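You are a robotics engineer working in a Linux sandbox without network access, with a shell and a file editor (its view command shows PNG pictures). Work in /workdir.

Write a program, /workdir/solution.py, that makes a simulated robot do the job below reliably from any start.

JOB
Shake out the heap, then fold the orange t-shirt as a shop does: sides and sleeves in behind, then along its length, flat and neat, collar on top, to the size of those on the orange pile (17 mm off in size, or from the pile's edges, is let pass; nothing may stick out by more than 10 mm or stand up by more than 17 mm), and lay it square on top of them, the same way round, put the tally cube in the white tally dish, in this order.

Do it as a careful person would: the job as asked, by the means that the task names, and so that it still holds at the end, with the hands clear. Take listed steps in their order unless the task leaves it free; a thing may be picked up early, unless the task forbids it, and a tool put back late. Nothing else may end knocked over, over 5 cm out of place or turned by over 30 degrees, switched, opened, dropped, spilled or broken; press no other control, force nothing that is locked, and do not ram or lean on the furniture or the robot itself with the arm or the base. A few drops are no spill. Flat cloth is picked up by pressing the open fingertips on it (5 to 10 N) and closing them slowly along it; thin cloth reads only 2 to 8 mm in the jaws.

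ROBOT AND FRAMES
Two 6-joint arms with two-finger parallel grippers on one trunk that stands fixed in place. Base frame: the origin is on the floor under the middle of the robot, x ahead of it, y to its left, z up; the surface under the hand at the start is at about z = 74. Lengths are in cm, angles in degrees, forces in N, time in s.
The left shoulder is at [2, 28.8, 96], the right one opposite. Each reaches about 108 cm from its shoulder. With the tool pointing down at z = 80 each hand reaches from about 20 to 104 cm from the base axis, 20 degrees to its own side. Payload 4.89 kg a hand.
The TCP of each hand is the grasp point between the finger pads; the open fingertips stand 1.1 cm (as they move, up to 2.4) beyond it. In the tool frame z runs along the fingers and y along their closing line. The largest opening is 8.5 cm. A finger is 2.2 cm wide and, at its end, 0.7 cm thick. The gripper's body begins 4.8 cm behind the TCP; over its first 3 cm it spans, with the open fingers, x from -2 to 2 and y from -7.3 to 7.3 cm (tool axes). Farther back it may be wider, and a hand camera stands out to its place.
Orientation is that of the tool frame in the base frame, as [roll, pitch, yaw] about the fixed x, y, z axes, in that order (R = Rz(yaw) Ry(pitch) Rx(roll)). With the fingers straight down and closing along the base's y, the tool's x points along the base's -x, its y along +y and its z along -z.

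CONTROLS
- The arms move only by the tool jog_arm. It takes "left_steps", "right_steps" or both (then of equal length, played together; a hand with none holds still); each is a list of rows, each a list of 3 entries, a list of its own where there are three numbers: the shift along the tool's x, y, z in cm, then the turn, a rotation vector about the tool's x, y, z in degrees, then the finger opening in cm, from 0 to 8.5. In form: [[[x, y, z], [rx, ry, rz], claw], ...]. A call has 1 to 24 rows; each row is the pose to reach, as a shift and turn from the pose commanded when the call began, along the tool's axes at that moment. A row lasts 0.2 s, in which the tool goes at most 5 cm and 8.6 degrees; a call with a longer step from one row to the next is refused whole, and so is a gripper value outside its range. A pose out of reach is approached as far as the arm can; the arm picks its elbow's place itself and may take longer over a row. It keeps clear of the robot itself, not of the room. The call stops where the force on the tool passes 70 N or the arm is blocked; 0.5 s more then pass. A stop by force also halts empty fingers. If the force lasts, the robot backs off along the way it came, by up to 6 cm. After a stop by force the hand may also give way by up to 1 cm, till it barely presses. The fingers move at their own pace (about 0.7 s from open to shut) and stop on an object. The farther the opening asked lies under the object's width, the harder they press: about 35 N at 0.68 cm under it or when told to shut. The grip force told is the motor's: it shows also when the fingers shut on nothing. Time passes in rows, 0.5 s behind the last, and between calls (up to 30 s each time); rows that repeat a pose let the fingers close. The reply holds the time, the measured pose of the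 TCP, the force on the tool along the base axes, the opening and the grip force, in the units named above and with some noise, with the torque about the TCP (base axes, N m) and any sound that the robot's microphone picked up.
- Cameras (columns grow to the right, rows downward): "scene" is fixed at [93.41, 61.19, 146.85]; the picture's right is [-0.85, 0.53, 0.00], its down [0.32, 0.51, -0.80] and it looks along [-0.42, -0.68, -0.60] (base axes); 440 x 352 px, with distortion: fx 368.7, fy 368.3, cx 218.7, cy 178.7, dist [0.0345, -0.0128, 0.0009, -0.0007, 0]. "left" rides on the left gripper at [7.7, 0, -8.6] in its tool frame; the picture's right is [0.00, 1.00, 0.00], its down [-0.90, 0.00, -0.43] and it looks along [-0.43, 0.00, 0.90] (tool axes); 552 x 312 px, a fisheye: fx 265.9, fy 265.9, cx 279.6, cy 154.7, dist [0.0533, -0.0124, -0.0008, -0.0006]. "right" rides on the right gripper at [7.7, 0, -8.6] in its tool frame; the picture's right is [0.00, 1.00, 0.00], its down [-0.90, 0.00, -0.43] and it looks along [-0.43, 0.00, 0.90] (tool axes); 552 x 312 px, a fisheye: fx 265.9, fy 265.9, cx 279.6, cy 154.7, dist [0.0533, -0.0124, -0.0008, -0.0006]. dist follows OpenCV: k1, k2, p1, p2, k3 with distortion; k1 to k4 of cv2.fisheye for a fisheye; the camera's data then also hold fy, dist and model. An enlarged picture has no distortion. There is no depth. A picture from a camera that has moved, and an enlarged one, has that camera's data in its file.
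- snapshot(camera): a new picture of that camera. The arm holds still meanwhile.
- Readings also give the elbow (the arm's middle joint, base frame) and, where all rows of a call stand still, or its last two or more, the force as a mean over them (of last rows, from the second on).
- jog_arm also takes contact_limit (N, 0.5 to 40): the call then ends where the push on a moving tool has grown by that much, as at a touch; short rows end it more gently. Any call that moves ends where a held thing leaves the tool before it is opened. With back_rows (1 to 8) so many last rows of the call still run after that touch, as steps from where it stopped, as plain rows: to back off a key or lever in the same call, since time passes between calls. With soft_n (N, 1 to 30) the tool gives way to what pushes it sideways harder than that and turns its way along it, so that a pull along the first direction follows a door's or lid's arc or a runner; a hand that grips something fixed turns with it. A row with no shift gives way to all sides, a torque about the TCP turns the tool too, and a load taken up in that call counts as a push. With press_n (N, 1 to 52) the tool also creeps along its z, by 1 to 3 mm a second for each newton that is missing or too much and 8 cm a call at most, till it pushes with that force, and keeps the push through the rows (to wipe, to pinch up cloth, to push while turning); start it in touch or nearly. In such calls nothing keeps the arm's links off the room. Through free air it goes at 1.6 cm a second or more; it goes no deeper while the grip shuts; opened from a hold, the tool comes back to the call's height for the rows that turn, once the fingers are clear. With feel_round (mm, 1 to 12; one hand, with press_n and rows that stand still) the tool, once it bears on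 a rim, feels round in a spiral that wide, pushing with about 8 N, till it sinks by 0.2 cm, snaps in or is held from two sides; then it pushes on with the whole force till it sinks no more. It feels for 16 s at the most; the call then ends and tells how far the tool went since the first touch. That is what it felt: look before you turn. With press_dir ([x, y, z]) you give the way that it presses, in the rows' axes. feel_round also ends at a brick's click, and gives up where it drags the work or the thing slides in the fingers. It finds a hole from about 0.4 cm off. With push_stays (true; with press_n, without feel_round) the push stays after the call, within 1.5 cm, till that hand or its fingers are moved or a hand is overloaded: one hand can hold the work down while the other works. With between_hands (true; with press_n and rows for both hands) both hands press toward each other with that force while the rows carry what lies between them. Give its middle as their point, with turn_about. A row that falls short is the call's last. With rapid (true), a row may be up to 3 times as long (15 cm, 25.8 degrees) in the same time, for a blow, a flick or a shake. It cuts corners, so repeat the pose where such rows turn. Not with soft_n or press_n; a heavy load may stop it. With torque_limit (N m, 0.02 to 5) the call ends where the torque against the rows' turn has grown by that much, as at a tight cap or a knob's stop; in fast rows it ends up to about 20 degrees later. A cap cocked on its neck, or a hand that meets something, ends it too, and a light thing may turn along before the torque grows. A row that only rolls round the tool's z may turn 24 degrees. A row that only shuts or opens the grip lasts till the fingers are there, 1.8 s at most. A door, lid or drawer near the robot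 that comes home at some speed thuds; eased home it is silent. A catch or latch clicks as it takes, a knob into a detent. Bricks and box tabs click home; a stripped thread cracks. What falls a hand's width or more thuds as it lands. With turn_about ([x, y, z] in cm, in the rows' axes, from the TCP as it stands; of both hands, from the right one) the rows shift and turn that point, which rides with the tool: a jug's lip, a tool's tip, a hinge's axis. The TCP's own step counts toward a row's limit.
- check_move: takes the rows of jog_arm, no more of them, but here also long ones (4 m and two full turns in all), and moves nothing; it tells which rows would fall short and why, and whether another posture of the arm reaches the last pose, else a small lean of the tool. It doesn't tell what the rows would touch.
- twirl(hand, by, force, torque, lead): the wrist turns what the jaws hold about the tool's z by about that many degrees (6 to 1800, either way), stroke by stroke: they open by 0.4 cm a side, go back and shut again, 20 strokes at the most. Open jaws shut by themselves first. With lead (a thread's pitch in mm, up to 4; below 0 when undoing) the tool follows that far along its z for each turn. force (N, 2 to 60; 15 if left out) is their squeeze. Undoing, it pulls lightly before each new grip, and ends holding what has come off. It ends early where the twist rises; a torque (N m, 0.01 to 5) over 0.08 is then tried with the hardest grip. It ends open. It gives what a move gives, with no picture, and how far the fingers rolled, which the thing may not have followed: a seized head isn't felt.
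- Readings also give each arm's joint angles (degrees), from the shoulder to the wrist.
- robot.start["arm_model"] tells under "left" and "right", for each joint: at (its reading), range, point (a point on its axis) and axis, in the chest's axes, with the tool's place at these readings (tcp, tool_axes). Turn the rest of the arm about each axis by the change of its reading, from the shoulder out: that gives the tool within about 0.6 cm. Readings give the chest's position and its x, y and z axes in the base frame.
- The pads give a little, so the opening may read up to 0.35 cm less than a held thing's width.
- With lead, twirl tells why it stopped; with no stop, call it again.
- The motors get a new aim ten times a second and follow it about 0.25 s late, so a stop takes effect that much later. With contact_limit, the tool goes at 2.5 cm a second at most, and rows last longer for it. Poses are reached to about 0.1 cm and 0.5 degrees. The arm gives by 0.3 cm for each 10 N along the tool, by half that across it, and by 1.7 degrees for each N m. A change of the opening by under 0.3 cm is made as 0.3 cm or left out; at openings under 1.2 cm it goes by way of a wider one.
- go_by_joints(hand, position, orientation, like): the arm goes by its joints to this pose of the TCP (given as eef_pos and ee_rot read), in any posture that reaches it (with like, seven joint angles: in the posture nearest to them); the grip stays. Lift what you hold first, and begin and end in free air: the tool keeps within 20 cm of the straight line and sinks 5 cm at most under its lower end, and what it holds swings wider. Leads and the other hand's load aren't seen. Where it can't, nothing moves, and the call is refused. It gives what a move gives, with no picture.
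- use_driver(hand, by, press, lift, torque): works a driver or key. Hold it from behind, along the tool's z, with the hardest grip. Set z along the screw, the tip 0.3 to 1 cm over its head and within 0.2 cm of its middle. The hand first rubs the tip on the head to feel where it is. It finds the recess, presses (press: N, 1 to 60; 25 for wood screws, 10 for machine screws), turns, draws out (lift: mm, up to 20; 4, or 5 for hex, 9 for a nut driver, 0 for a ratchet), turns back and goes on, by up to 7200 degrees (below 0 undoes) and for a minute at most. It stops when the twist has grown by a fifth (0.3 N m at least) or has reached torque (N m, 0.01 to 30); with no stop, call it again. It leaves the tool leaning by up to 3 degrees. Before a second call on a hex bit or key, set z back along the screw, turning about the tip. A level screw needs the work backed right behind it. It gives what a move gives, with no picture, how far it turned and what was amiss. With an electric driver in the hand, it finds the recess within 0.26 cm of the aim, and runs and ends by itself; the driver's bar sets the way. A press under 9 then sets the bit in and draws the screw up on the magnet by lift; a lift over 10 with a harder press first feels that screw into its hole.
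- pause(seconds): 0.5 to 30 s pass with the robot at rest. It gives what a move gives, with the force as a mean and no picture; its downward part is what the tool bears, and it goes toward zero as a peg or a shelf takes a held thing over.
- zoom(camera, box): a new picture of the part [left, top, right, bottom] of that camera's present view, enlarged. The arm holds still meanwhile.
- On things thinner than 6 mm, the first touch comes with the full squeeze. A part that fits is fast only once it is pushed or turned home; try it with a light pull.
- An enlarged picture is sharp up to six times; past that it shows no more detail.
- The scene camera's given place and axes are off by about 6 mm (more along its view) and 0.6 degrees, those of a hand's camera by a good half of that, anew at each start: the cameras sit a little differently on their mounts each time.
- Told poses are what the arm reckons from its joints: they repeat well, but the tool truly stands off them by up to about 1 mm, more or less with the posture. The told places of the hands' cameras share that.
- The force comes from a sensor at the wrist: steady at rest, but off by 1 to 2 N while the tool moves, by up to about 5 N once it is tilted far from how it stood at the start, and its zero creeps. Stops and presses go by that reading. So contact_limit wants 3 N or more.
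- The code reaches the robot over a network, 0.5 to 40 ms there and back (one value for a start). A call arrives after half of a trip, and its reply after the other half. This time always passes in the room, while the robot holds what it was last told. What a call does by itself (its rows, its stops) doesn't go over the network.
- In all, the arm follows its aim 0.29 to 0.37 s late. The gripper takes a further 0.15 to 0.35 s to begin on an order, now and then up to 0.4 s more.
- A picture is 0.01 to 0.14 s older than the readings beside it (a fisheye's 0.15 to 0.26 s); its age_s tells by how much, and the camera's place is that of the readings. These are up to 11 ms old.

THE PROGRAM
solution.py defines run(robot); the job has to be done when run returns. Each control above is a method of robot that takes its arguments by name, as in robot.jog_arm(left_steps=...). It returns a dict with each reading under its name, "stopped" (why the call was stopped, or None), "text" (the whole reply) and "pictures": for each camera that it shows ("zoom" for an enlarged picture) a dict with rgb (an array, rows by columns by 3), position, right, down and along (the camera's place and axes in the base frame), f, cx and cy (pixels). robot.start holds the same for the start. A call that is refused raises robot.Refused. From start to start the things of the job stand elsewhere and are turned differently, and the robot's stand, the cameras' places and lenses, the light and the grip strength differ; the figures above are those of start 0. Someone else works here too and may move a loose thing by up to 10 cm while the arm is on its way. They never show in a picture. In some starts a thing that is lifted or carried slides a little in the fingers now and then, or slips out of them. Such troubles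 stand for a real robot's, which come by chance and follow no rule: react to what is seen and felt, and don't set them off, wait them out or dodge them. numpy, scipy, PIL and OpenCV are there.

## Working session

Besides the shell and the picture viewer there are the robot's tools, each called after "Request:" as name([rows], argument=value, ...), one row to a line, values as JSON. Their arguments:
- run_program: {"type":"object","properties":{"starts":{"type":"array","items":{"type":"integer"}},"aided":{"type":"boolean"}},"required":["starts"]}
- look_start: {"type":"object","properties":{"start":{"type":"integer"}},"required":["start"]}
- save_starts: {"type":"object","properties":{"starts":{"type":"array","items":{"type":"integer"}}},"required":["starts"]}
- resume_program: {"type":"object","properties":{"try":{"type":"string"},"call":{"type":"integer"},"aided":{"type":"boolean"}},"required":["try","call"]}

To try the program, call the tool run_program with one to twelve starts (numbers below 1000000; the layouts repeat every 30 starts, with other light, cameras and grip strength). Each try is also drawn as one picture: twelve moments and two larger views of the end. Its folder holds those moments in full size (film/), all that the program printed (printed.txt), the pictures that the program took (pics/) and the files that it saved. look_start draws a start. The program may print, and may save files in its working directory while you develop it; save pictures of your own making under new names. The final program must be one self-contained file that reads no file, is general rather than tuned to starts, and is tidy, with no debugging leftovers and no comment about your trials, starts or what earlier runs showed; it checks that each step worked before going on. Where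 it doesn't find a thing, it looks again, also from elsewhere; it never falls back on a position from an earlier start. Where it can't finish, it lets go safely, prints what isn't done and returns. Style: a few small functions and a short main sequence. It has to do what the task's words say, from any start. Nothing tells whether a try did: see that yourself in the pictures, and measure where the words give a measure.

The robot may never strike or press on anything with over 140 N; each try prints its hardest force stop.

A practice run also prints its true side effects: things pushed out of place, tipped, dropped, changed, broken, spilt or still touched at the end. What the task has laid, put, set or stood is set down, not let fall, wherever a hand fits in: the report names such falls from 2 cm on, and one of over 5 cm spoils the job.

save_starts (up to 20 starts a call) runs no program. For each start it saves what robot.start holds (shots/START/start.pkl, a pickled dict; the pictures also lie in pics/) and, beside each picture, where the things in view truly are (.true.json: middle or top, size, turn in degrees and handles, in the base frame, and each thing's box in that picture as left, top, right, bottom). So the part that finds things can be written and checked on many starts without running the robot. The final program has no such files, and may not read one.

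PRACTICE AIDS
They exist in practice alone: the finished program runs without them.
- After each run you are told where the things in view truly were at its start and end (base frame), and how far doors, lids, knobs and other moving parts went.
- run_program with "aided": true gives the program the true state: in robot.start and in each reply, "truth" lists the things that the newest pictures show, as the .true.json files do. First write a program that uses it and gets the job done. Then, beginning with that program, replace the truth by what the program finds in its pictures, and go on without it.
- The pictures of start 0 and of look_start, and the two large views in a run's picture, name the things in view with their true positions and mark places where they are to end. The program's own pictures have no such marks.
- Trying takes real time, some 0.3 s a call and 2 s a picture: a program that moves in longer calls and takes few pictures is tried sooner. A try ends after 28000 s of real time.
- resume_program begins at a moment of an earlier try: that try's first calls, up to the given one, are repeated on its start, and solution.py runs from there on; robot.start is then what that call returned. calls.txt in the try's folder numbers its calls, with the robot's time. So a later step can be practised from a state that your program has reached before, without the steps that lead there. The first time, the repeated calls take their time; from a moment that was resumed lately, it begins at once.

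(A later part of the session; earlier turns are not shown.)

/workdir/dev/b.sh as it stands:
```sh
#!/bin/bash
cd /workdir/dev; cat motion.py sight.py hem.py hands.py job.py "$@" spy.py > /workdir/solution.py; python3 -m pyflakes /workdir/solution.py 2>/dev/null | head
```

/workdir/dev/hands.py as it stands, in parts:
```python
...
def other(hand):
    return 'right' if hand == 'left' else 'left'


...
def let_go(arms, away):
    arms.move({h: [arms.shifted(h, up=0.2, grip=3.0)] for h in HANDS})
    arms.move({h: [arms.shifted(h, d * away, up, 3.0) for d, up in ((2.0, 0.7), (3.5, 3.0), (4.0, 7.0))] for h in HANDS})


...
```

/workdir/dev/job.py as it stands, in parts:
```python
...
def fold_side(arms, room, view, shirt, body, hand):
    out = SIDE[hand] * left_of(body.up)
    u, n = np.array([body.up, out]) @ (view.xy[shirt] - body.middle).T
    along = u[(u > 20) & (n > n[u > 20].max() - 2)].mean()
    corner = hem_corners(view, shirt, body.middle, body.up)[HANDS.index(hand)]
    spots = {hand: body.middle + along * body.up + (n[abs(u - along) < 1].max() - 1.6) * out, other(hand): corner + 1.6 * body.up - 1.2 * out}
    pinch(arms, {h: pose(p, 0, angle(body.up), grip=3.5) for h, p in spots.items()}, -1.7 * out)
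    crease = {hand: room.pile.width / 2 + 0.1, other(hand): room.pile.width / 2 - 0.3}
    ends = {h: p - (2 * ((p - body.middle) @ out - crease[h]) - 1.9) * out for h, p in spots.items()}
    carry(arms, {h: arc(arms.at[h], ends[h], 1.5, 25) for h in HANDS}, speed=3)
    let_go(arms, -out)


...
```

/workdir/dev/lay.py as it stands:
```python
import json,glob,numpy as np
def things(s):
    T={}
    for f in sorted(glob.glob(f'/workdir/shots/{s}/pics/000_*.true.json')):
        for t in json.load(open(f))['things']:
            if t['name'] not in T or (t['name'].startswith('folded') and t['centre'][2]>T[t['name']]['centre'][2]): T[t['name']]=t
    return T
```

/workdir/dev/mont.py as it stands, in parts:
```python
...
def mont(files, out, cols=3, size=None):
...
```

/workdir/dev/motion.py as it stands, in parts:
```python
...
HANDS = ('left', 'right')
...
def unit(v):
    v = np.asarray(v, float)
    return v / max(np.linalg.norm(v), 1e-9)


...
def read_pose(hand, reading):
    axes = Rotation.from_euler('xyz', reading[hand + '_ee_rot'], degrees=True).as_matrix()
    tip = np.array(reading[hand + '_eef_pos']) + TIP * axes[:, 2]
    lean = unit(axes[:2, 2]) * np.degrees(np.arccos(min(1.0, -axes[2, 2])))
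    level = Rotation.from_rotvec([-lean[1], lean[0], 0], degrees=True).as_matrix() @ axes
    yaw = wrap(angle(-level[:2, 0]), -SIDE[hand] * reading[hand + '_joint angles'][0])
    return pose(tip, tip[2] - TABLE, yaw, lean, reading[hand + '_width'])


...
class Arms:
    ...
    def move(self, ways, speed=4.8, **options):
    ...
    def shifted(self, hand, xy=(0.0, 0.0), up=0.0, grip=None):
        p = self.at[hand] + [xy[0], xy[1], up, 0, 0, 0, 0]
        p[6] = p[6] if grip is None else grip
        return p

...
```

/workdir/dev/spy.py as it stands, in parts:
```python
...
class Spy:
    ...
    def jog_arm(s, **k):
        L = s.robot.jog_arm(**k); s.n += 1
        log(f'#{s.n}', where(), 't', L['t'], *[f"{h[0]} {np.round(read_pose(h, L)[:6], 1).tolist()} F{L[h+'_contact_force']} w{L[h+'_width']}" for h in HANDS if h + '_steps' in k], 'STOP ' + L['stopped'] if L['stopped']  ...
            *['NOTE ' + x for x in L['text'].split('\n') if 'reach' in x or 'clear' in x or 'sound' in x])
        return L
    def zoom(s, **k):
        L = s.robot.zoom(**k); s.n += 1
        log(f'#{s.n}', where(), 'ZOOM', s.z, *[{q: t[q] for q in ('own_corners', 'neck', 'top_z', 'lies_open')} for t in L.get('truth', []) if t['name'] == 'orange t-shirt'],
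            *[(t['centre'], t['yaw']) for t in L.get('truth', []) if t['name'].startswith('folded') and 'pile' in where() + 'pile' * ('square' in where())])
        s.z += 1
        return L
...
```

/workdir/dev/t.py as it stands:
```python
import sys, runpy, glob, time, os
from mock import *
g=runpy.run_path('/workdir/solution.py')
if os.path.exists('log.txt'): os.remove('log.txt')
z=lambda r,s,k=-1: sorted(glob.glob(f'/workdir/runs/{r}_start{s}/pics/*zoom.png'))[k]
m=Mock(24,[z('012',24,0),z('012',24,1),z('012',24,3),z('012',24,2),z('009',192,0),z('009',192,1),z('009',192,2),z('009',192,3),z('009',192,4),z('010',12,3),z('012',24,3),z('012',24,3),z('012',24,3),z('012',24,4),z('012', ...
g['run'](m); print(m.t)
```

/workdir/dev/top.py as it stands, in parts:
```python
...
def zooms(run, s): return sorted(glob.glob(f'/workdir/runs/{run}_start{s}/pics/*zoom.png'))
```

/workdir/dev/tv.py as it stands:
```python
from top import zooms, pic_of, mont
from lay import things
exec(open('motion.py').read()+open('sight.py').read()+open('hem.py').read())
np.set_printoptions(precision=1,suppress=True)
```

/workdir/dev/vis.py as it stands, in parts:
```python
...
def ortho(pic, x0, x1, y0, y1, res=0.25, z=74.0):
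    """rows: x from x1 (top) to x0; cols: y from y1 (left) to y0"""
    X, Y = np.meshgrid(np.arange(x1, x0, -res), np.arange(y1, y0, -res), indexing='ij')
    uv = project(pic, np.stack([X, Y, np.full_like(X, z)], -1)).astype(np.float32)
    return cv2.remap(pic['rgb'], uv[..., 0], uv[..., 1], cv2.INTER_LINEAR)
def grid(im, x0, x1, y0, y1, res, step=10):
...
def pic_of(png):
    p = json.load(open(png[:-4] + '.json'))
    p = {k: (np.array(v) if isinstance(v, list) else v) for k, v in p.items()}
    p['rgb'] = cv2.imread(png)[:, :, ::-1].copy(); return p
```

```bash
cd /workdir/runs; tail -5 013_start0/log.txt | cut -c1-500; cut -c1-250 013_start4/log.txt
```

```text
           ~~~~~~~~~~~~^^
Refused: 8.51 is not a number from 0 to 8.5

[   5] #1 survey t 3.6 l [67.7, 44.0, 44.9, 0.1, 0.0, -0.0] F[-0.1, 0.0, 0.0] w8.5 r [67.7, -44.0, 45.0, 0.1, -0.1, -0.0] F[-0.1, -0.3, 0.1] w8.5 
[   7] #2 survey ZOOM 0 {'own_corners': [[70.7, -23.9, 74.1], [63.6, -22.4, 74.1], [61.5, -10.9, 74.1], [65.8, -30.9, 74.1]], 'neck': [55.8, -17.1, 74.5], 'top_z': 85.1, 'lies_open': 0.21}
[   8] #3 survey ZOOM 1 {'own_corners': [[70.7, -23.9, 74.1], [63.6, -22.4, 74.1], [61.5, -10.9, 74.1], [65.8, -30.9, 74.1]], 'neck': [55.8, -17.1, 74.5], 'top_z': 85.1, 'lies_open': 0.21}
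[   9]   = fit_box [61.51, -59.54] [1.0, -0.09] 21.52 18.2
[  10]   = find_cube [55.64, 13.53] 90.0
[  10]   = find_dish [78.4, -80.2]
[  17] #4 see_pile/look t 8.6 l [46.5, 10.0, 25.0, -44.8, 0.0, -0.1] F[0.5, 0.4, 0.6] w4.02 r [69.2, -59.6, 32.0, 0.1, -0.1, -0.0] F[0.0, 0.0, 0.4] w8.5 
[  20] #5 see_pile/look ZOOM 2 {'own_corners': [[70.7, -23.9, 74.1], [63.6, -22.4, 74.1], [61.5, -10.9, 74.1], [65.8, -30.9, 74.1]], 'neck': [55.8, -17.1, 74.5], 'top_z': 85.1, 'lies_open': 0.21} ([61.9, -59.9, 77.1] -95.0) ([62.9, -60.1, 75.0] -98.0
[  20]   = fit_box [61.56, -59.83] [1.0, -0.08] 21.12 17.21
[  25] #6 shake_out/see_shirt/look t 11.7 l [47.7, 16.2, 25.0, -44.8, 0.0, -0.1] F[0.5, -0.2, 0.0] w4.02 r [70.3, -21.7, 36.0, 0.2, -0.1, -0.1] F[0.1, -0.3, 0.0] w8.5 
[  26] #7 shake_out/see_shirt/look ZOOM 3 {'own_corners': [[70.7, -23.9, 74.1], [63.6, -22.4, 74.1], [61.5, -10.9, 74.1], [65.8, -30.9, 74.1]], 'neck': [55.8, -17.1, 74.5], 'top_z': 85.1, 'lies_open': 0.21}
[  26]   = far_ends [[61.41, -9.25], [66.66, -33.55]]
[  33] #8 shake_out/pinch t 14.5 l [61.8, -11.6, 2.5, -55.8, -0.1, 0.0] F[0.2, 0.2, 0.1] w3.47 r [66.3, -32.0, 2.5, -18.8, -0.1, -0.1] F[0.1, 0.0, 0.5] w3.47 
[  46] #9 shake_out/pinch t 15.6 l [61.9, -11.6, 0.4, -55.8, -0.1, -0.2] F[-0.3, 1.2, 7.2] w3.51 r [66.3, -31.9, 0.4, -18.7, 0.2, 0.2] F[-0.9, 0.5, 8.9] w3.51 
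[  75] #10 shake_out/pinch t 18.1 l [61.8, -11.6, 0.5, -55.9, -0.2, -0.5] F[-2.5, -0.3, 8.4] w0.27 r [66.4, -31.9, 0.5, -18.7, 0.1, 0.1] F[0.5, 1.8, 8.2] w0.23 
[ 121] #11 shake_out/carry t 23.2 l [39.7, 1.0, 37.0, -90.0, -0.2, 0.0] F[-0.1, 0.3, -0.1] w0.27 r [39.6, -24.0, 37.0, 90.0, 0.0, -0.1] F[-0.3, 0.1, -0.5] w0.23 
[ 166] #12 shake_out/carry t 27.9 l [39.7, 11.0, 37.0, -90.0, -0.2, 0.0] F[-0.2, -1.1, -0.2] w0.27 r [39.6, -34.0, 36.9, 90.0, 0.0, 0.1] F[-0.1, 1.4, -0.2] w0.23 
[ 194] #13 shake_out/carry t 29.8 l [39.7, 10.5, 35.0, -90.0, -0.2, 0.0] F[0.5, -0.5, 0.1] w0.27 r [39.7, -33.5, 35.0, 90.0, 0.0, 0.1] F[0.1, 0.5, 0.0] w0.23 
[ 257] #14 shake_out/carry t 33.5 l [77.7, 10.9, 1.2, -90.2, -20.0, 0.2] F[0.1, -0.1, -0.5] w0.27 r [77.7, -34.0, 1.1, 90.0, -19.9, -0.0] F[-1.0, 1.6, 0.6] w0.23 
[ 274] #15 shake_out/let_go t 35.1 l [77.7, 10.9, 1.4, -90.2, -20.0, 0.2] F[0.3, 0.4, -0.6] w3.0 r [77.7, -34.0, 1.3, 90.0, -19.9, -0.0] F[-0.8, 0.6, 0.1] w3.04 
[ 289] #16 shake_out/let_go t 36.4 l [81.7, 11.0, 8.4, -90.1, -17.1, -1.1] F[0.4, 0.2, -0.9] w3.0 r [81.6, -34.0, 8.4, 90.0, -19.8, -0.0] F[-0.2, 0.4, -0.3] w3.04 
[ 301] #17 fold/spread/see_shirt/look t 40.1 l [48.7, 26.4, 25.0, -45.0, 0.1, 0.1] F[0.6, 0.1, -0.2] w4.02 r [71.3, -11.5, 36.0, -0.2, -0.1, 0.0] F[-0.5, 0.2, 0.3] w8.46 
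[ 304] #18 fold/spread/see_shirt/look ZOOM 4 {'own_corners': [[48.4, -24.9, 74.7], [51.5, 4.6, 74.4], [76.6, 11.8, 74.9], [75.6, -34.1, 74.2]], 'neck': [69.5, -11.1, 74.6], 'top_z': 77.1, 'lies_open': 0.68}
[ 304]   = fit_hem [48.98, -9.65] [1.0, -0.09] 0.4
[ 304]   = fit_body [48.61, -9.86] [1.0, -0.07] 30.89 31.78
[ 305]   = fit_hem [48.98, -9.65] [1.0, -0.09] 0.4
[ 314] #19 fold/spread/fling_flat/pinch t 44.8 l [52.0, 3.7, 2.5, -95.2, 0.1, 0.1] F[0.4, 0.1, 0.2] w3.47 r [49.6, -23.6, 2.5, 84.9, -0.1, 0.2] F[0.1, -0.3, 0.8] w3.51 
[ 323] #20 fold/spread/fling_flat/pinch t 45.9 l [52.1, 3.7, 0.2, -95.1, 0.3, -0.0] F[-0.1, 0.5, 6.0] w3.51 r [49.7, -23.6, 0.2, 84.9, 0.2, 0.2] F[-0.5, -0.2, 4.5] w3.51 
[ 359] #21 fold/spread/fling_flat/pinch t 48.4 l [52.1, 3.7, 0.4, -95.1, 0.1, -0.1] F[-0.2, 0.0, 7.6] w0.27 r [49.8, -23.6, 0.3, 84.8, 0.5, -0.0] F[2.8, -0.4, 7.7] w0.31 
[ 400] #22 fold/spread/fling_flat/carry t 51.5 l [47.7, 2.3, 46.0, -90.0, 19.8, -0.0] F[0.2, -0.1, 0.1] w0.27 r [47.6, -25.4, 46.0, 89.9, 20.0, -0.0] F[0.7, -0.7, -1.3] w0.31 
[ 446] #23 fold/spread/fling_flat/carry t 54.7 l [44.6, 2.3, 1.2, -90.2, 25.1, 0.0] F[0.8, 0.3, 0.7] w0.27 r [44.7, -25.4, 1.3, 90.3, 25.3, 0.2] F[1.4, -0.9, -0.5] w0.31 
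[ 460] #24 fold/spread/fling_flat/let_go t 56.3 l [44.7, 2.3, 1.4, -90.2, 25.0, -0.2] F[0.3, 0.0, 0.7] w2.96 r [44.6, -25.4, 1.3, 90.2, 24.9, 0.4] F[1.0, -0.8, -0.5] w3.0 
[ 470] #25 fold/spread/fling_flat/let_go t 57.6 l [40.6, 2.3, 8.4, -90.2, 25.0, -0.3] F[-0.1, 0.6, 0.3] w2.96 r [40.6, -25.3, 8.4, 89.8, 25.1, 0.0] F[0.9, -1.0, -1.1] w3.0 
[ 478] #26 fold/spread/see_shirt/look t 61.3 l [49.7, 26.4, 25.0, -45.0, -0.1, -0.1] F[0.3, 0.1, -0.6] w3.98 r [72.4, -11.5, 36.0, 0.1, -0.1, 0.2] F[-0.2, -0.3, -0.2] w8.46 
[ 480] #27 fold/spread/see_shirt/look ZOOM 5 {'own_corners': [[42.8, -26.9, 74.3], [43.6, 3.4, 74.8], [76.6, 1.3, 74.5], [75.3, -27.2, 74.1]], 'neck': [85.2, -11.4, 74.2], 'top_z': 77.2, 'lies_open': 0.94}
[ 480]   = fit_hem [42.31, -11.41] [1.0, -0.01] 0.32
[ 480]   = fit_body [42.05, -11.32] [1.0, -0.02] 44.08 32.41
[ 486] #28 fold/fold_side/pinch t 65.0 l [74.5, 5.0, 2.5, -1.1, -0.1, 0.1] F[0.2, 0.1, 0.0] w3.47 r [44.2, 2.8, 2.5, -0.9, -0.2, -0.1] F[0.0, 0.0, -0.1] w3.55 
[ 495] #29 fold/fold_side/pinch t 66.1 l [74.5, 4.9, 0.4, -1.1, 0.1, -0.2] F[-1.2, -0.2, 8.7] w3.51 r [44.2, 2.8, 0.2, -0.9, -0.1, -0.1] F[-0.5, 0.3, 4.4] w3.55 
[ 532] #30 fold/fold_side/pinch t 68.7 l [74.6, 3.3, 0.5, -1.0, 0.1, -0.3] F[-1.0, 2.5, 6.5] w0.47 r [44.3, 1.1, 0.3, -1.1, 0.1, 0.1] F[0.4, -2.2, 9.6] w0.47 
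[ 567] #31 fold/fold_side/carry t 71.4 l [74.3, -9.4, 1.5, -1.0, 4.4, 22.0] F[0.0, 1.1, -0.3] w0.43 r [44.1, -7.0, 1.4, -0.9, 0.6, 25.0] F[-0.6, -1.2, -0.8] w0.43 
[ 586] #32 fold/fold_side/let_go t 73.0 l [74.2, -9.4, 1.7, -1.1, 4.4, 22.0] F[0.3, 1.2, -0.1] w3.04 r [44.1, -7.0, 1.7, -0.9, 0.6, 25.0] F[-0.8, -0.7, -1.2] w3.04 
[ 601] #33 fold/fold_side/let_go t 74.5 l [74.2, -13.5, 8.7, -0.8, 10.0, 17.2] F[0.4, 0.7, -0.5] w3.04 r [44.0, -11.0, 8.7, -0.9, 0.6, 25.0] F[-0.6, -0.9, -1.3] w3.04 
[ 607] #34 fold/see_shirt/look t 78.0 l [48.5, 26.3, 25.0, -45.1, -0.1, -0.1] F[0.0, 0.1, -0.2] w4.06 r [71.2, -11.7, 35.9, -0.2, -0.2, 0.1] F[0.0, 0.1, 0.5] w8.5 
[ 609] #35 fold/see_shirt/look ZOOM 6 {'own_corners': [[42.8, -26.9, 74.3], [43.3, -8.5, 76.0], [76.7, -6.1, 75.3], [75.3, -27.2, 74.1]], 'neck': [85.2, -11.5, 74.2], 'top_z': 78.1, 'lies_open': 0.72}
[ 617] #36 fold/fold_side/pinch t 81.9 l [44.2, -25.7, 2.5, -1.0, -0.2, 0.1] F[0.2, 0.2, 0.4] w3.55 r [73.8, -29.9, 2.5, -0.6, 0.1, -0.1] F[0.1, -0.2, 0.2] w3.47 
[ 628] #37 fold/fold_side/pinch t 83.0 l [44.2, -25.7, 0.3, -1.0, -0.1, 0.1] F[-0.1, 0.9, 4.7] w3.55 r [73.8, -29.9, 0.4, -0.6, 0.2, 0.1] F[-0.8, -0.3, 6.9] w3.51 
[ 650] #38 fold/fold_side/pinch t 84.9 l [44.3, -24.1, 0.4, -0.9, -0.0, -0.0] F[0.1, -2.3, 7.1] w0.31 r [73.8, -28.2, 0.5, -0.6, 0.5, 0.1] F[0.1, -2.9, 9.2] w0.31 
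[ 683] #39 fold/fold_side/carry t 87.6 l [44.3, -15.6, 1.5, -0.9, -0.5, -24.9] F[0.4, -0.6, 0.8] w0.31 r [74.0, -12.9, 1.5, -0.9, -0.2, -24.8] F[0.8, 0.4, 1.0] w0.31 
[ 695] #40 fold/fold_side/let_go t 89.2 l [44.3, -15.6, 1.7, -0.9, -0.5, -24.9] F[0.0, -0.2, 0.3] w3.04 r [74.0, -13.0, 1.7, -0.8, -0.2, -24.8] F[0.9, 0.8, 0.6] w3.04 
[ 704] #41 fold/fold_side/let_go t 90.5 l [44.4, -11.6, 8.7, -0.8, -0.3, -25.0] F[-0.2, -0.2, 0.4] w3.04 r [74.0, -9.0, 8.7, -0.8, -0.2, -24.8] F[0.9, 0.7, 0.5] w3.04 
[ 713] #42 fold/see_shirt/look t 93.4 l [48.4, 22.3, 25.0, -45.2, -0.1, -0.2] F[0.2, -0.4, -0.6] w4.06 r [71.1, -15.7, 36.0, -0.1, 0.1, 0.2] F[-0.2, -0.1, 0.3] w8.5 
[ 714] #43 fold/see_shirt/look ZOOM 7 {'own_corners': [[43.1, -15.0, 76.2], [43.3, -8.6, 75.9], [76.8, -5.0, 75.4], [75.4, -15.7, 76.0]], 'neck': [85.1, -11.5, 74.2], 'top_z': 77.7, 'lies_open': 0.51}
[ 714]   = fit_body [41.85, -11.52] [1.0, -0.01] 44.11 17.64
[ 718] #44 fold/fold_length/pinch t 97.0 l [43.2, -5.0, 2.8, -90.3, -0.4, -10.0] F[0.7, -0.1, 0.4] w4.06 r [43.2, -18.1, 2.8, 89.6, -0.1, 9.8] F[-0.1, -0.5, -0.3] w3.98 
[ 723] #45 fold/fold_length/pinch t 98.1 l [43.3, -5.0, 0.5, -90.4, -0.2, -10.1] F[-0.7, 0.0, 4.7] w4.06 r [43.2, -18.1, 0.4, 89.6, 0.1, 9.8] F[-0.4, -0.5, 2.2] w4.02 
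[ 741] #46 fold/fold_length/pinch t 100.0 l [45.1, -5.0, 0.6, -90.4, -0.1, -10.1] F[-2.3, 0.5, 8.2] w0.35 r [45.0, -18.1, 0.5, 89.5, 0.2, 10.0] F[-3.9, -0.4, 10.2] w0.35 
[ 795] #47 fold/fold_length/carry t 104.8 l [80.3, -5.3, 2.4, -90.4, -13.5, -14.0] F[-0.2, -0.1, -0.2] w0.35 r [80.3, -18.3, 2.4, 89.4, -19.6, 10.1] F[-1.2, 0.1, 0.1] w0.35 
[ 813] #48 fold/fold_length/let_go t 106.4 l [80.4, -5.3, 2.6, -90.4, -13.5, -14.0] F[0.1, -0.1, -0.5] w2.96 r [80.2, -18.3, 2.7, 89.4, -20.1, 10.3] F[-1.1, -0.2, -0.2] w3.04 
[ 824] #49 fold/fold_length/let_go t 107.7 l [84.3, -5.3, 9.6, -90.4, -5.6, -18.6] F[-0.1, -0.1, 0.2] w2.96 r [84.3, -18.4, 9.6, 89.6, -18.6, 10.5] F[-0.8, 0.3, 0.4] w3.04 
[ 829] #50 turn_round/see_packet/see_shirt/look t 111.4 l [55.0, 26.2, 25.0, -45.0, -0.0, -0.3] F[0.2, -0.5, 0.0] w4.06 r [79.7, -12.9, 36.0, 0.1, -0.0, 0.2] F[0.1, 0.1, 0.2] w8.5 
[ 831] #51 turn_round/see_packet/see_shirt/look ZOOM 8 {'own_corners': [[82.7, -13.5, 74.4], [82.2, -7.5, 75.6], [78.2, -4.9, 75.1], [75.7, -15.4, 75.9]], 'neck': [85.1, -11.5, 74.2], 'top_z': 77.9, 'lies_open': 0.26}
[ 831]   = fit_box [74.36, -11.91] [1.0, -0.04] 22.36 17.38
[ 837] #52 turn_round/slide t 114.8 l [54.9, 26.1, 25.0, -45.0, -0.1, -0.2] F[0.2, -0.3, -0.3] w4.06 r [74.3, -11.9, 3.0, -72.1, -0.2, 0.0] F[-0.1, 0.0, 0.3] w8.5 
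[ 846] #53 turn_round/slide t 115.9 r [74.3, -11.9, 0.1, -72.1, -0.1, 0.1] F[0.2, -0.4, 2.1] w8.5 
[ 856] #54 turn_round/slide t 116.8 r [74.3, -11.9, -0.1, -72.1, -0.1, 0.1] F[-0.4, -0.5, 3.3] w8.5 
[ 944] #55 turn_round/slide t 122.2 r [60.7, -11.4, -0.2, 119.5, -0.1, 0.2] F[0.9, 0.2, 2.6] w8.54 
[ 961] #56 turn_round/slide t 123.1 r [60.7, -11.5, -0.2, 119.6, -0.1, 0.2] F[1.3, 0.1, 2.6] w8.54 
[ 971] #57 turn_round/slide t 124.2 r [60.6, -11.5, 7.7, 119.7, -0.1, 0.2] F[-0.1, 0.0, 0.1] w8.5 
[ 976] #58 turn_round/see_packet/see_shirt/look t 128.6 l [45.7, 26.5, 25.0, -45.0, -0.1, -0.2] F[1.1, -0.1, 0.1] w4.06 r [68.3, -11.5, 36.0, 0.1, 0.2, 0.2] F[0.1, 0.0, 0.2] w8.5 
[ 978] #59 turn_round/see_packet/see_shirt/look ZOOM 9 {'own_corners': [[52.5, -9.6, 74.4], [53.0, -16.1, 75.4], [56.9, -18.6, 75.4], [59.4, -8.0, 75.8]], 'neck': [50.0, -11.5, 74.2], 'top_z': 77.9, 'lies_open': 0.27}
[ 978]   = fit_box [60.12, -11.8] [1.0, -0.03] 22.09 17.47
[ 982] #60 stack/see_pile/look t 132.2 l [46.5, 10.0, 25.0, -45.0, -0.1, -0.2] F[0.3, 0.7, -0.2] w4.06 r [69.2, -59.8, 32.0, 0.1, -0.1, 0.1] F[0.1, -0.2, 0.5] w8.5 
[ 984] #61 stack/see_pile/look ZOOM 10 {'own_corners': [[52.5, -9.6, 74.4], [53.0, -16.1, 75.4], [56.9, -18.6, 75.4], [59.4, -8.0, 75.8]], 'neck': [50.0, -11.5, 74.2], 'top_z': 77.9, 'lies_open': 0.27} ([61.9, -59.9, 77.1] -95.0) ([62.9, -60.1, 75.0]
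[ 984]   = fit_box [61.59, -59.92] [1.0, -0.09] 21.13 17.22
[ 994] #62 stack/pinch t 135.9 l [70.0, -5.3, 3.0, -91.4, -0.5, -14.9] F[0.1, -0.5, 0.2] w4.56 r [69.6, -18.8, 3.0, 88.7, 0.2, 15.0] F[-0.3, -0.7, -0.3] w4.52 
[1009] #63 stack/pinch t 137.0 l [70.0, -5.3, 0.8, -91.4, -0.6, -14.9] F[-0.6, 0.4, 8.1] w4.6 r [69.7, -18.7, 0.6, 88.7, 0.2, 15.0] F[-0.9, -0.7, 4.1] w4.52 
[1055] #64 stack/pinch t 139.6 l [68.0, -5.3, 1.0, -91.2, -0.4, -15.4] F[-0.9, -0.4, 8.6] w0.74 r [67.7, -18.8, 0.8, 88.7, 0.4, 14.9] F[-0.5, 0.3, 7.1] w0.74 
[1092] #65 stack/carry t 142.1 l [53.0, -4.7, 28.0, -91.7, -0.4, -14.9] F[0.1, -0.7, -0.4] w0.74 r [52.6, -18.5, 27.9, 88.6, 0.4, 15.1] F[-0.6, -0.1, -1.2] w0.7 
[1133] #66 stack/carry t 145.4 l [69.6, -43.8, 29.2, -71.2, 28.5, -46.7] F[0.4, -2.0, 0.7] w0.7 r [74.1, -56.7, 29.2, 108.7, -4.9, 14.3] F[-1.0, 1.2, -0.3] w0.7 
[1187] #67 stack/carry t 149.1 l [49.7, -50.6, 5.8, -71.0, 40.6, -20.3] F[0.5, -0.6, 1.6] w0.7 r [54.3, -63.5, 5.7, 109.1, 23.6, 23.8] F[0.6, -0.8, -1.1] w0.7 
[1203] #68 stack/let_go t 150.7 l [49.7, -50.6, 6.0, -70.9, 40.6, -20.4] F[-0.3, -0.1, 1.6] w3.04 r [54.3, -63.6, 5.9, 109.1, 23.6, 23.8] F[0.3, -1.7, -1.4] w3.04 
[1209] #69 stack/let_go t 151.6 l [49.7, -50.6, 6.0, -70.9, 40.6, -20.4] F[0.1, 0.1, 1.3] w3.04 r [52.7, -63.5, 6.4, 109.1, 23.6, 23.8] F[0.3, -1.7, -1.7] w3.04  NOTE left hand out of reach, approached as far as the arm can: row 1 (row 1: the arm wou
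[1209]   = stack 24 2
[1214] #70 square_up/look t 152.5 l [49.7, -50.6, 6.0, -71.0, 40.6, -20.3] F[-0.2, -0.1, 1.2] w3.04 r [52.7, -63.5, 7.7, 109.1, 23.6, 23.8] F[-0.2, -1.5, -1.6] w3.04  NOTE left hand out of reach, approached as far as the arm can: row 1 (row 1: the ar
[1215] #71 square_up/look ZOOM 11 {'own_corners': [[64.7, -49.4, 75.5], [66.1, -55.7, 78.6], [67.8, -58.6, 78.9], [60.9, -50.7, 79.0]], 'neck': [71.8, -51.2, 77.5], 'top_z': 82.1, 'lies_open': 0.27} ([61.9, -59.9, 77.1] -95.0) ([62.9, -60.1, 75.0] -9
[1228] #72 square_up/slide t 156.4 l [46.3, 10.1, 24.8, -45.1, 0.2, -0.2] F[0.2, -0.5, -0.1] w4.06 r [61.2, -53.9, 7.2, 0.5, -0.1, 0.3] F[0.4, -0.3, 0.5] w8.5 
[1232] #73 square_up/slide t 157.5 r [61.3, -53.9, 4.3, 0.5, -0.1, 0.2] F[0.3, 0.1, 1.3] w8.5 
[1240] #74 square_up/slide t 158.4 r [61.3, -53.9, 4.0, 0.5, -0.0, 0.1] F[-0.4, -0.3, 2.4] w8.5 
[1247] #75 square_up/slide t 159.3 r [61.3, -53.9, 3.9, 0.5, 0.0, -0.1] F[-0.6, -0.3, 4.9] w8.5 
[1266] #76 square_up/slide t 161.0 r [61.6, -59.9, 3.8, -24.8, -0.1, 0.4] F[0.0, 1.5, 1.7] w8.5 
[1275] #77 square_up/slide t 162.1 r [61.6, -59.9, 11.6, -24.8, -0.1, 0.3] F[-0.1, -0.1, 0.0] w8.5 
[1278] #78 square_up/look t 164.4 l [46.6, 10.1, 24.9, -45.1, 0.2, -0.2] F[-0.5, 0.2, -0.1] w4.06 r [69.3, -59.9, 32.0, 0.1, -0.2, 0.1] F[-0.1, -0.5, -0.1] w8.5 
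[1279] #79 square_up/look ZOOM 12 {'own_corners': [[65.5, -50.4, 76.3], [66.1, -59.4, 78.8], [67.0, -62.7, 79.3], [62.3, -54.1, 78.7]], 'neck': [72.4, -58.2, 78.3], 'top_z': 81.5, 'lies_open': 0.29} ([61.8, -60.2, 77.1] -96.0) ([62.8, -60.3, 75.0] -9
[1283] #80 tally/see_cube/look t 167.8 l [63.4, 13.6, 15.9, -0.2, 0.1, -0.2] F[-0.5, 0.0, 0.0] w8.5 r [40.7, -24.5, 25.1, 45.0, -0.4, 0.1] F[0.1, 0.1, 0.0] w4.02 
[1284] #81 tally/see_cube/look ZOOM 13 {'own_corners': [[65.5, -50.4, 76.3], [66.1, -59.4, 78.8], [67.0, -62.7, 79.3], [62.3, -54.1, 78.7]], 'neck': [72.4, -58.2, 78.3], 'top_z': 81.5, 'lies_open': 0.29}
[1284]   = find_cube [55.77, 13.21] 90.0
[1288] #82 tally/move_cube t 170.9 l [40.8, 51.2, 24.8, -45.1, 0.3, -0.4] F[0.6, -0.3, -0.4] w4.06 r [55.8, 13.2, 5.3, 89.9, -0.2, 0.1] F[0.6, -0.2, -0.3] w6.01 
[1290] #83 tally/move_cube t 173.5 r [55.8, 13.2, 0.5, 89.9, -0.1, 0.1] F[-0.3, 0.1, 0.4] w6.01 
[1292] #84 tally/move_cube t 175.6 r [55.8, 13.2, 0.5, 89.9, -0.1, 0.1] F[-0.2, -0.1, 0.0] w2.54 
[1298] #85 tally/move_cube/see_dish/look t 181.1 l [55.0, 10.0, 24.9, -45.1, 0.1, -0.1] F[-0.3, 0.0, -0.4] w4.06 r [84.3, -79.4, 20.0, 0.1, -0.1, 0.4] F[-0.4, 0.1, 0.2] w2.54 
[1301] #86 tally/move_cube/see_dish/look t 182.1 l [55.0, 10.0, 24.9, -45.0, 0.2, -0.2] F[-0.1, 0.1, -0.2] w4.06 r [84.3, -79.4, 19.9, 0.1, -0.1, 0.4] F[0.0, 0.1, 0.1] w2.54 
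[1302] #87 tally/move_cube/see_dish/look ZOOM 14 {'own_corners': [[65.5, -50.4, 76.3], [66.1, -59.4, 78.8], [67.0, -62.7, 79.3], [62.3, -54.1, 78.7]], 'neck': [72.4, -58.2, 78.3], 'top_z': 81.5, 'lies_open': 0.29}
[1302]   = find_dish [78.2, -79.05]
[1305] #88 tally/move_cube t 184.3 r [78.2, -79.0, 2.4, -27.2, -0.0, 0.1] F[-0.3, -0.1, 0.5] w2.5 
[1307] #89 tally/move_cube t 185.8 r [78.2, -79.0, 1.2, -27.2, 0.0, 0.1] F[0.2, -0.2, 1.1] w2.5 STOP stopped in row 1 (right hand): the force on the tool changed by as much as was asked; the commanded pose now lies on the row's line, as far along as 
[1309] #90 tally/move_cube t 187.3 r [78.2, -79.0, 1.3, -27.2, 0.0, 0.1] F[0.1, 0.1, 0.4] w3.55 
[1310] #91 tally/move_cube t 188.6 r [78.2, -79.0, 11.3, -27.2, 0.0, 0.1] F[-0.1, -0.2, -0.4] w3.55 
[1312] #92 tally/see_cube/look t 190.7 l [55.0, 10.0, 24.9, -45.0, 0.2, -0.2] F[0.4, 0.4, -0.1] w4.06 r [85.0, -78.6, 16.0, -0.0, -0.1, 0.1] F[-0.4, -0.4, -0.2] w8.5 
[1314] #93 tally/see_cube/look ZOOM 15 {'own_corners': [[65.5, -50.4, 76.3], [66.1, -59.4, 78.8], [67.0, -62.7, 79.3], [62.3, -54.1, 78.7]], 'neck': [72.4, -58.2, 78.3], 'top_z': 81.5, 'lies_open': 0.29}
[1314]   = find_cube [78.22, -79.27] 63.43
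```

```bash
cd /workdir/dev; grep "#69\|#70" ../runs/013_start4/log.txt | cut -c180-900; python3 - <<'E'
exec(open('tv.py').read())
from vis import ortho,grid
zs=zooms('013',4); ims=[]
for k,c,z,h in ((4,(64,-11),74.4,28),(5,(64,-11),74.4,28),(7,(64,-11),74.4,28),(8,(74,-11),75.5,18),(9,(60,-11),75.5,18),(12,(62,-60),80,18)):
    B=(c[0]-h,c[0]+h,c[1]-h,c[1]+h); r=2*h/450
    ims.append(grid(ortho(pic_of(zs[k]),*B,res=r,z=z),*B,r,5)[:,:,::-1].copy())
mont(ims,'/workdir/m.png',3)
E
```

```text
t of reach, approached as far as the arm can: row 1 (row 1: the arm would meet the other arm; short by 2.1 cm and 0.0 degrees) NOTE right hand out of reach, approached as far as the arm can: row 1 (row 1: the arm would meet the other arm; short by 0.4 cm and 0.0 degrees)
nd out of reach, approached as far as the arm can: row 1 (row 1: the arm would meet the other arm; short by 4.0 cm and 0.0 degrees) NOTE right hand out of reach, approached as far as the arm can: row 1 (row 1: the arm would meet the other arm; short by 2.4 cm and 0.0 degrees)
```

View /workdir/m.png

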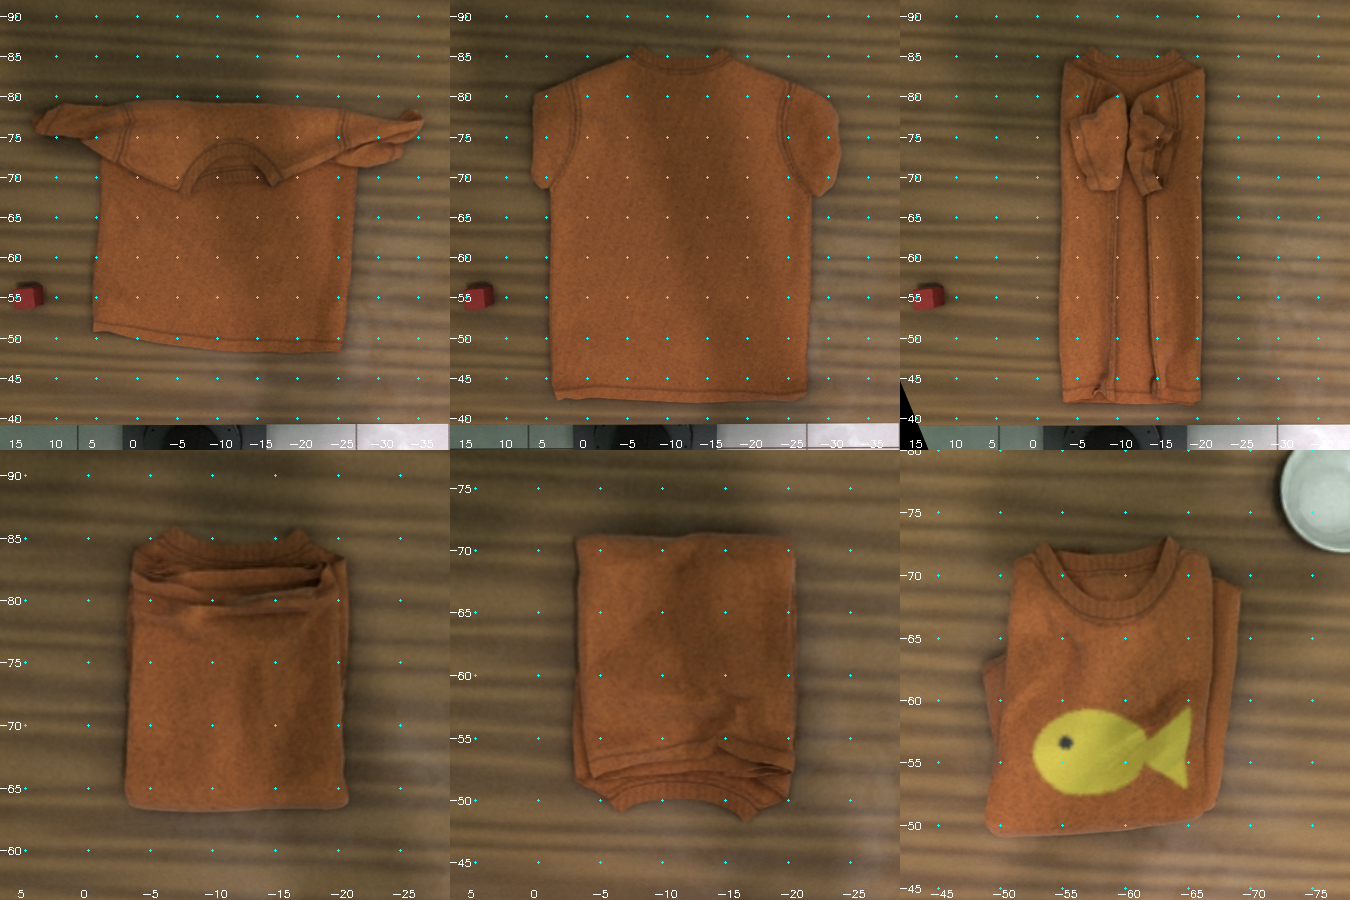

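```bash
cd /workdir/dev; python3 - <<'E'
s=open('motion.py').read()
s=s.replace("yaw, lean, reading[hand + '_width'])","yaw, lean, np.clip(reading[hand + '_width'], 0, 8.5))")
open('motion.py','w').write(s)
s=open('job.py').read()
s=s.replace("crease = {hand: room.pile.width / 2 + 0.1, other(hand): room.pile.width / 2 - 0.3}","crease = {hand: room.pile.width / 2 + 0.4, other(hand): room.pile.width / 2}")
open('job.py','w').write(s)
s=open('hands.py').read()
s=s.replace('''    arms.move({h: [arms.shifted(h, d * away, up, 3.0) for d, up in ((2.0, 0.7), (3.5, 3.0), (4.0, 7.0))] for h in HANDS})''','''    apart = {h: unit(arms.at[h][:2] - arms.at[other(h)][:2]) for h in HANDS}
    arms.move({h: [arms.shifted(h, d * away + up / 2 * apart[h], up, 3.0) for d, up in ((2.0, 0.7), (3.5, 3.0), (4.0, 7.0))] for h in HANDS})''')
open('hands.py','w').write(s)
s=open('spy.py').read()
s=s.replace("""*[{q: t[q] for q in ('own_corners', 'neck', 'top_z', 'lies_open')} for t""","""*[str([t[q] for q in ('own_corners', 'neck', 'top_z', 'lies_open')]).replace(' ', '') for t""")
s=s.replace("'NOTE ' + x for","'NOTE ' + x.replace('out of reach, approached as far as the arm can', 'OOR') for")
open('spy.py','w').write(s)
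s=open('mock.py').read()
open('mock.py','w').write(s.replace('8.55','8.5'))
E
./b.sh; python3 t.py
```

```text
Not finished: could not find all of: cube
157.60000000000005
```

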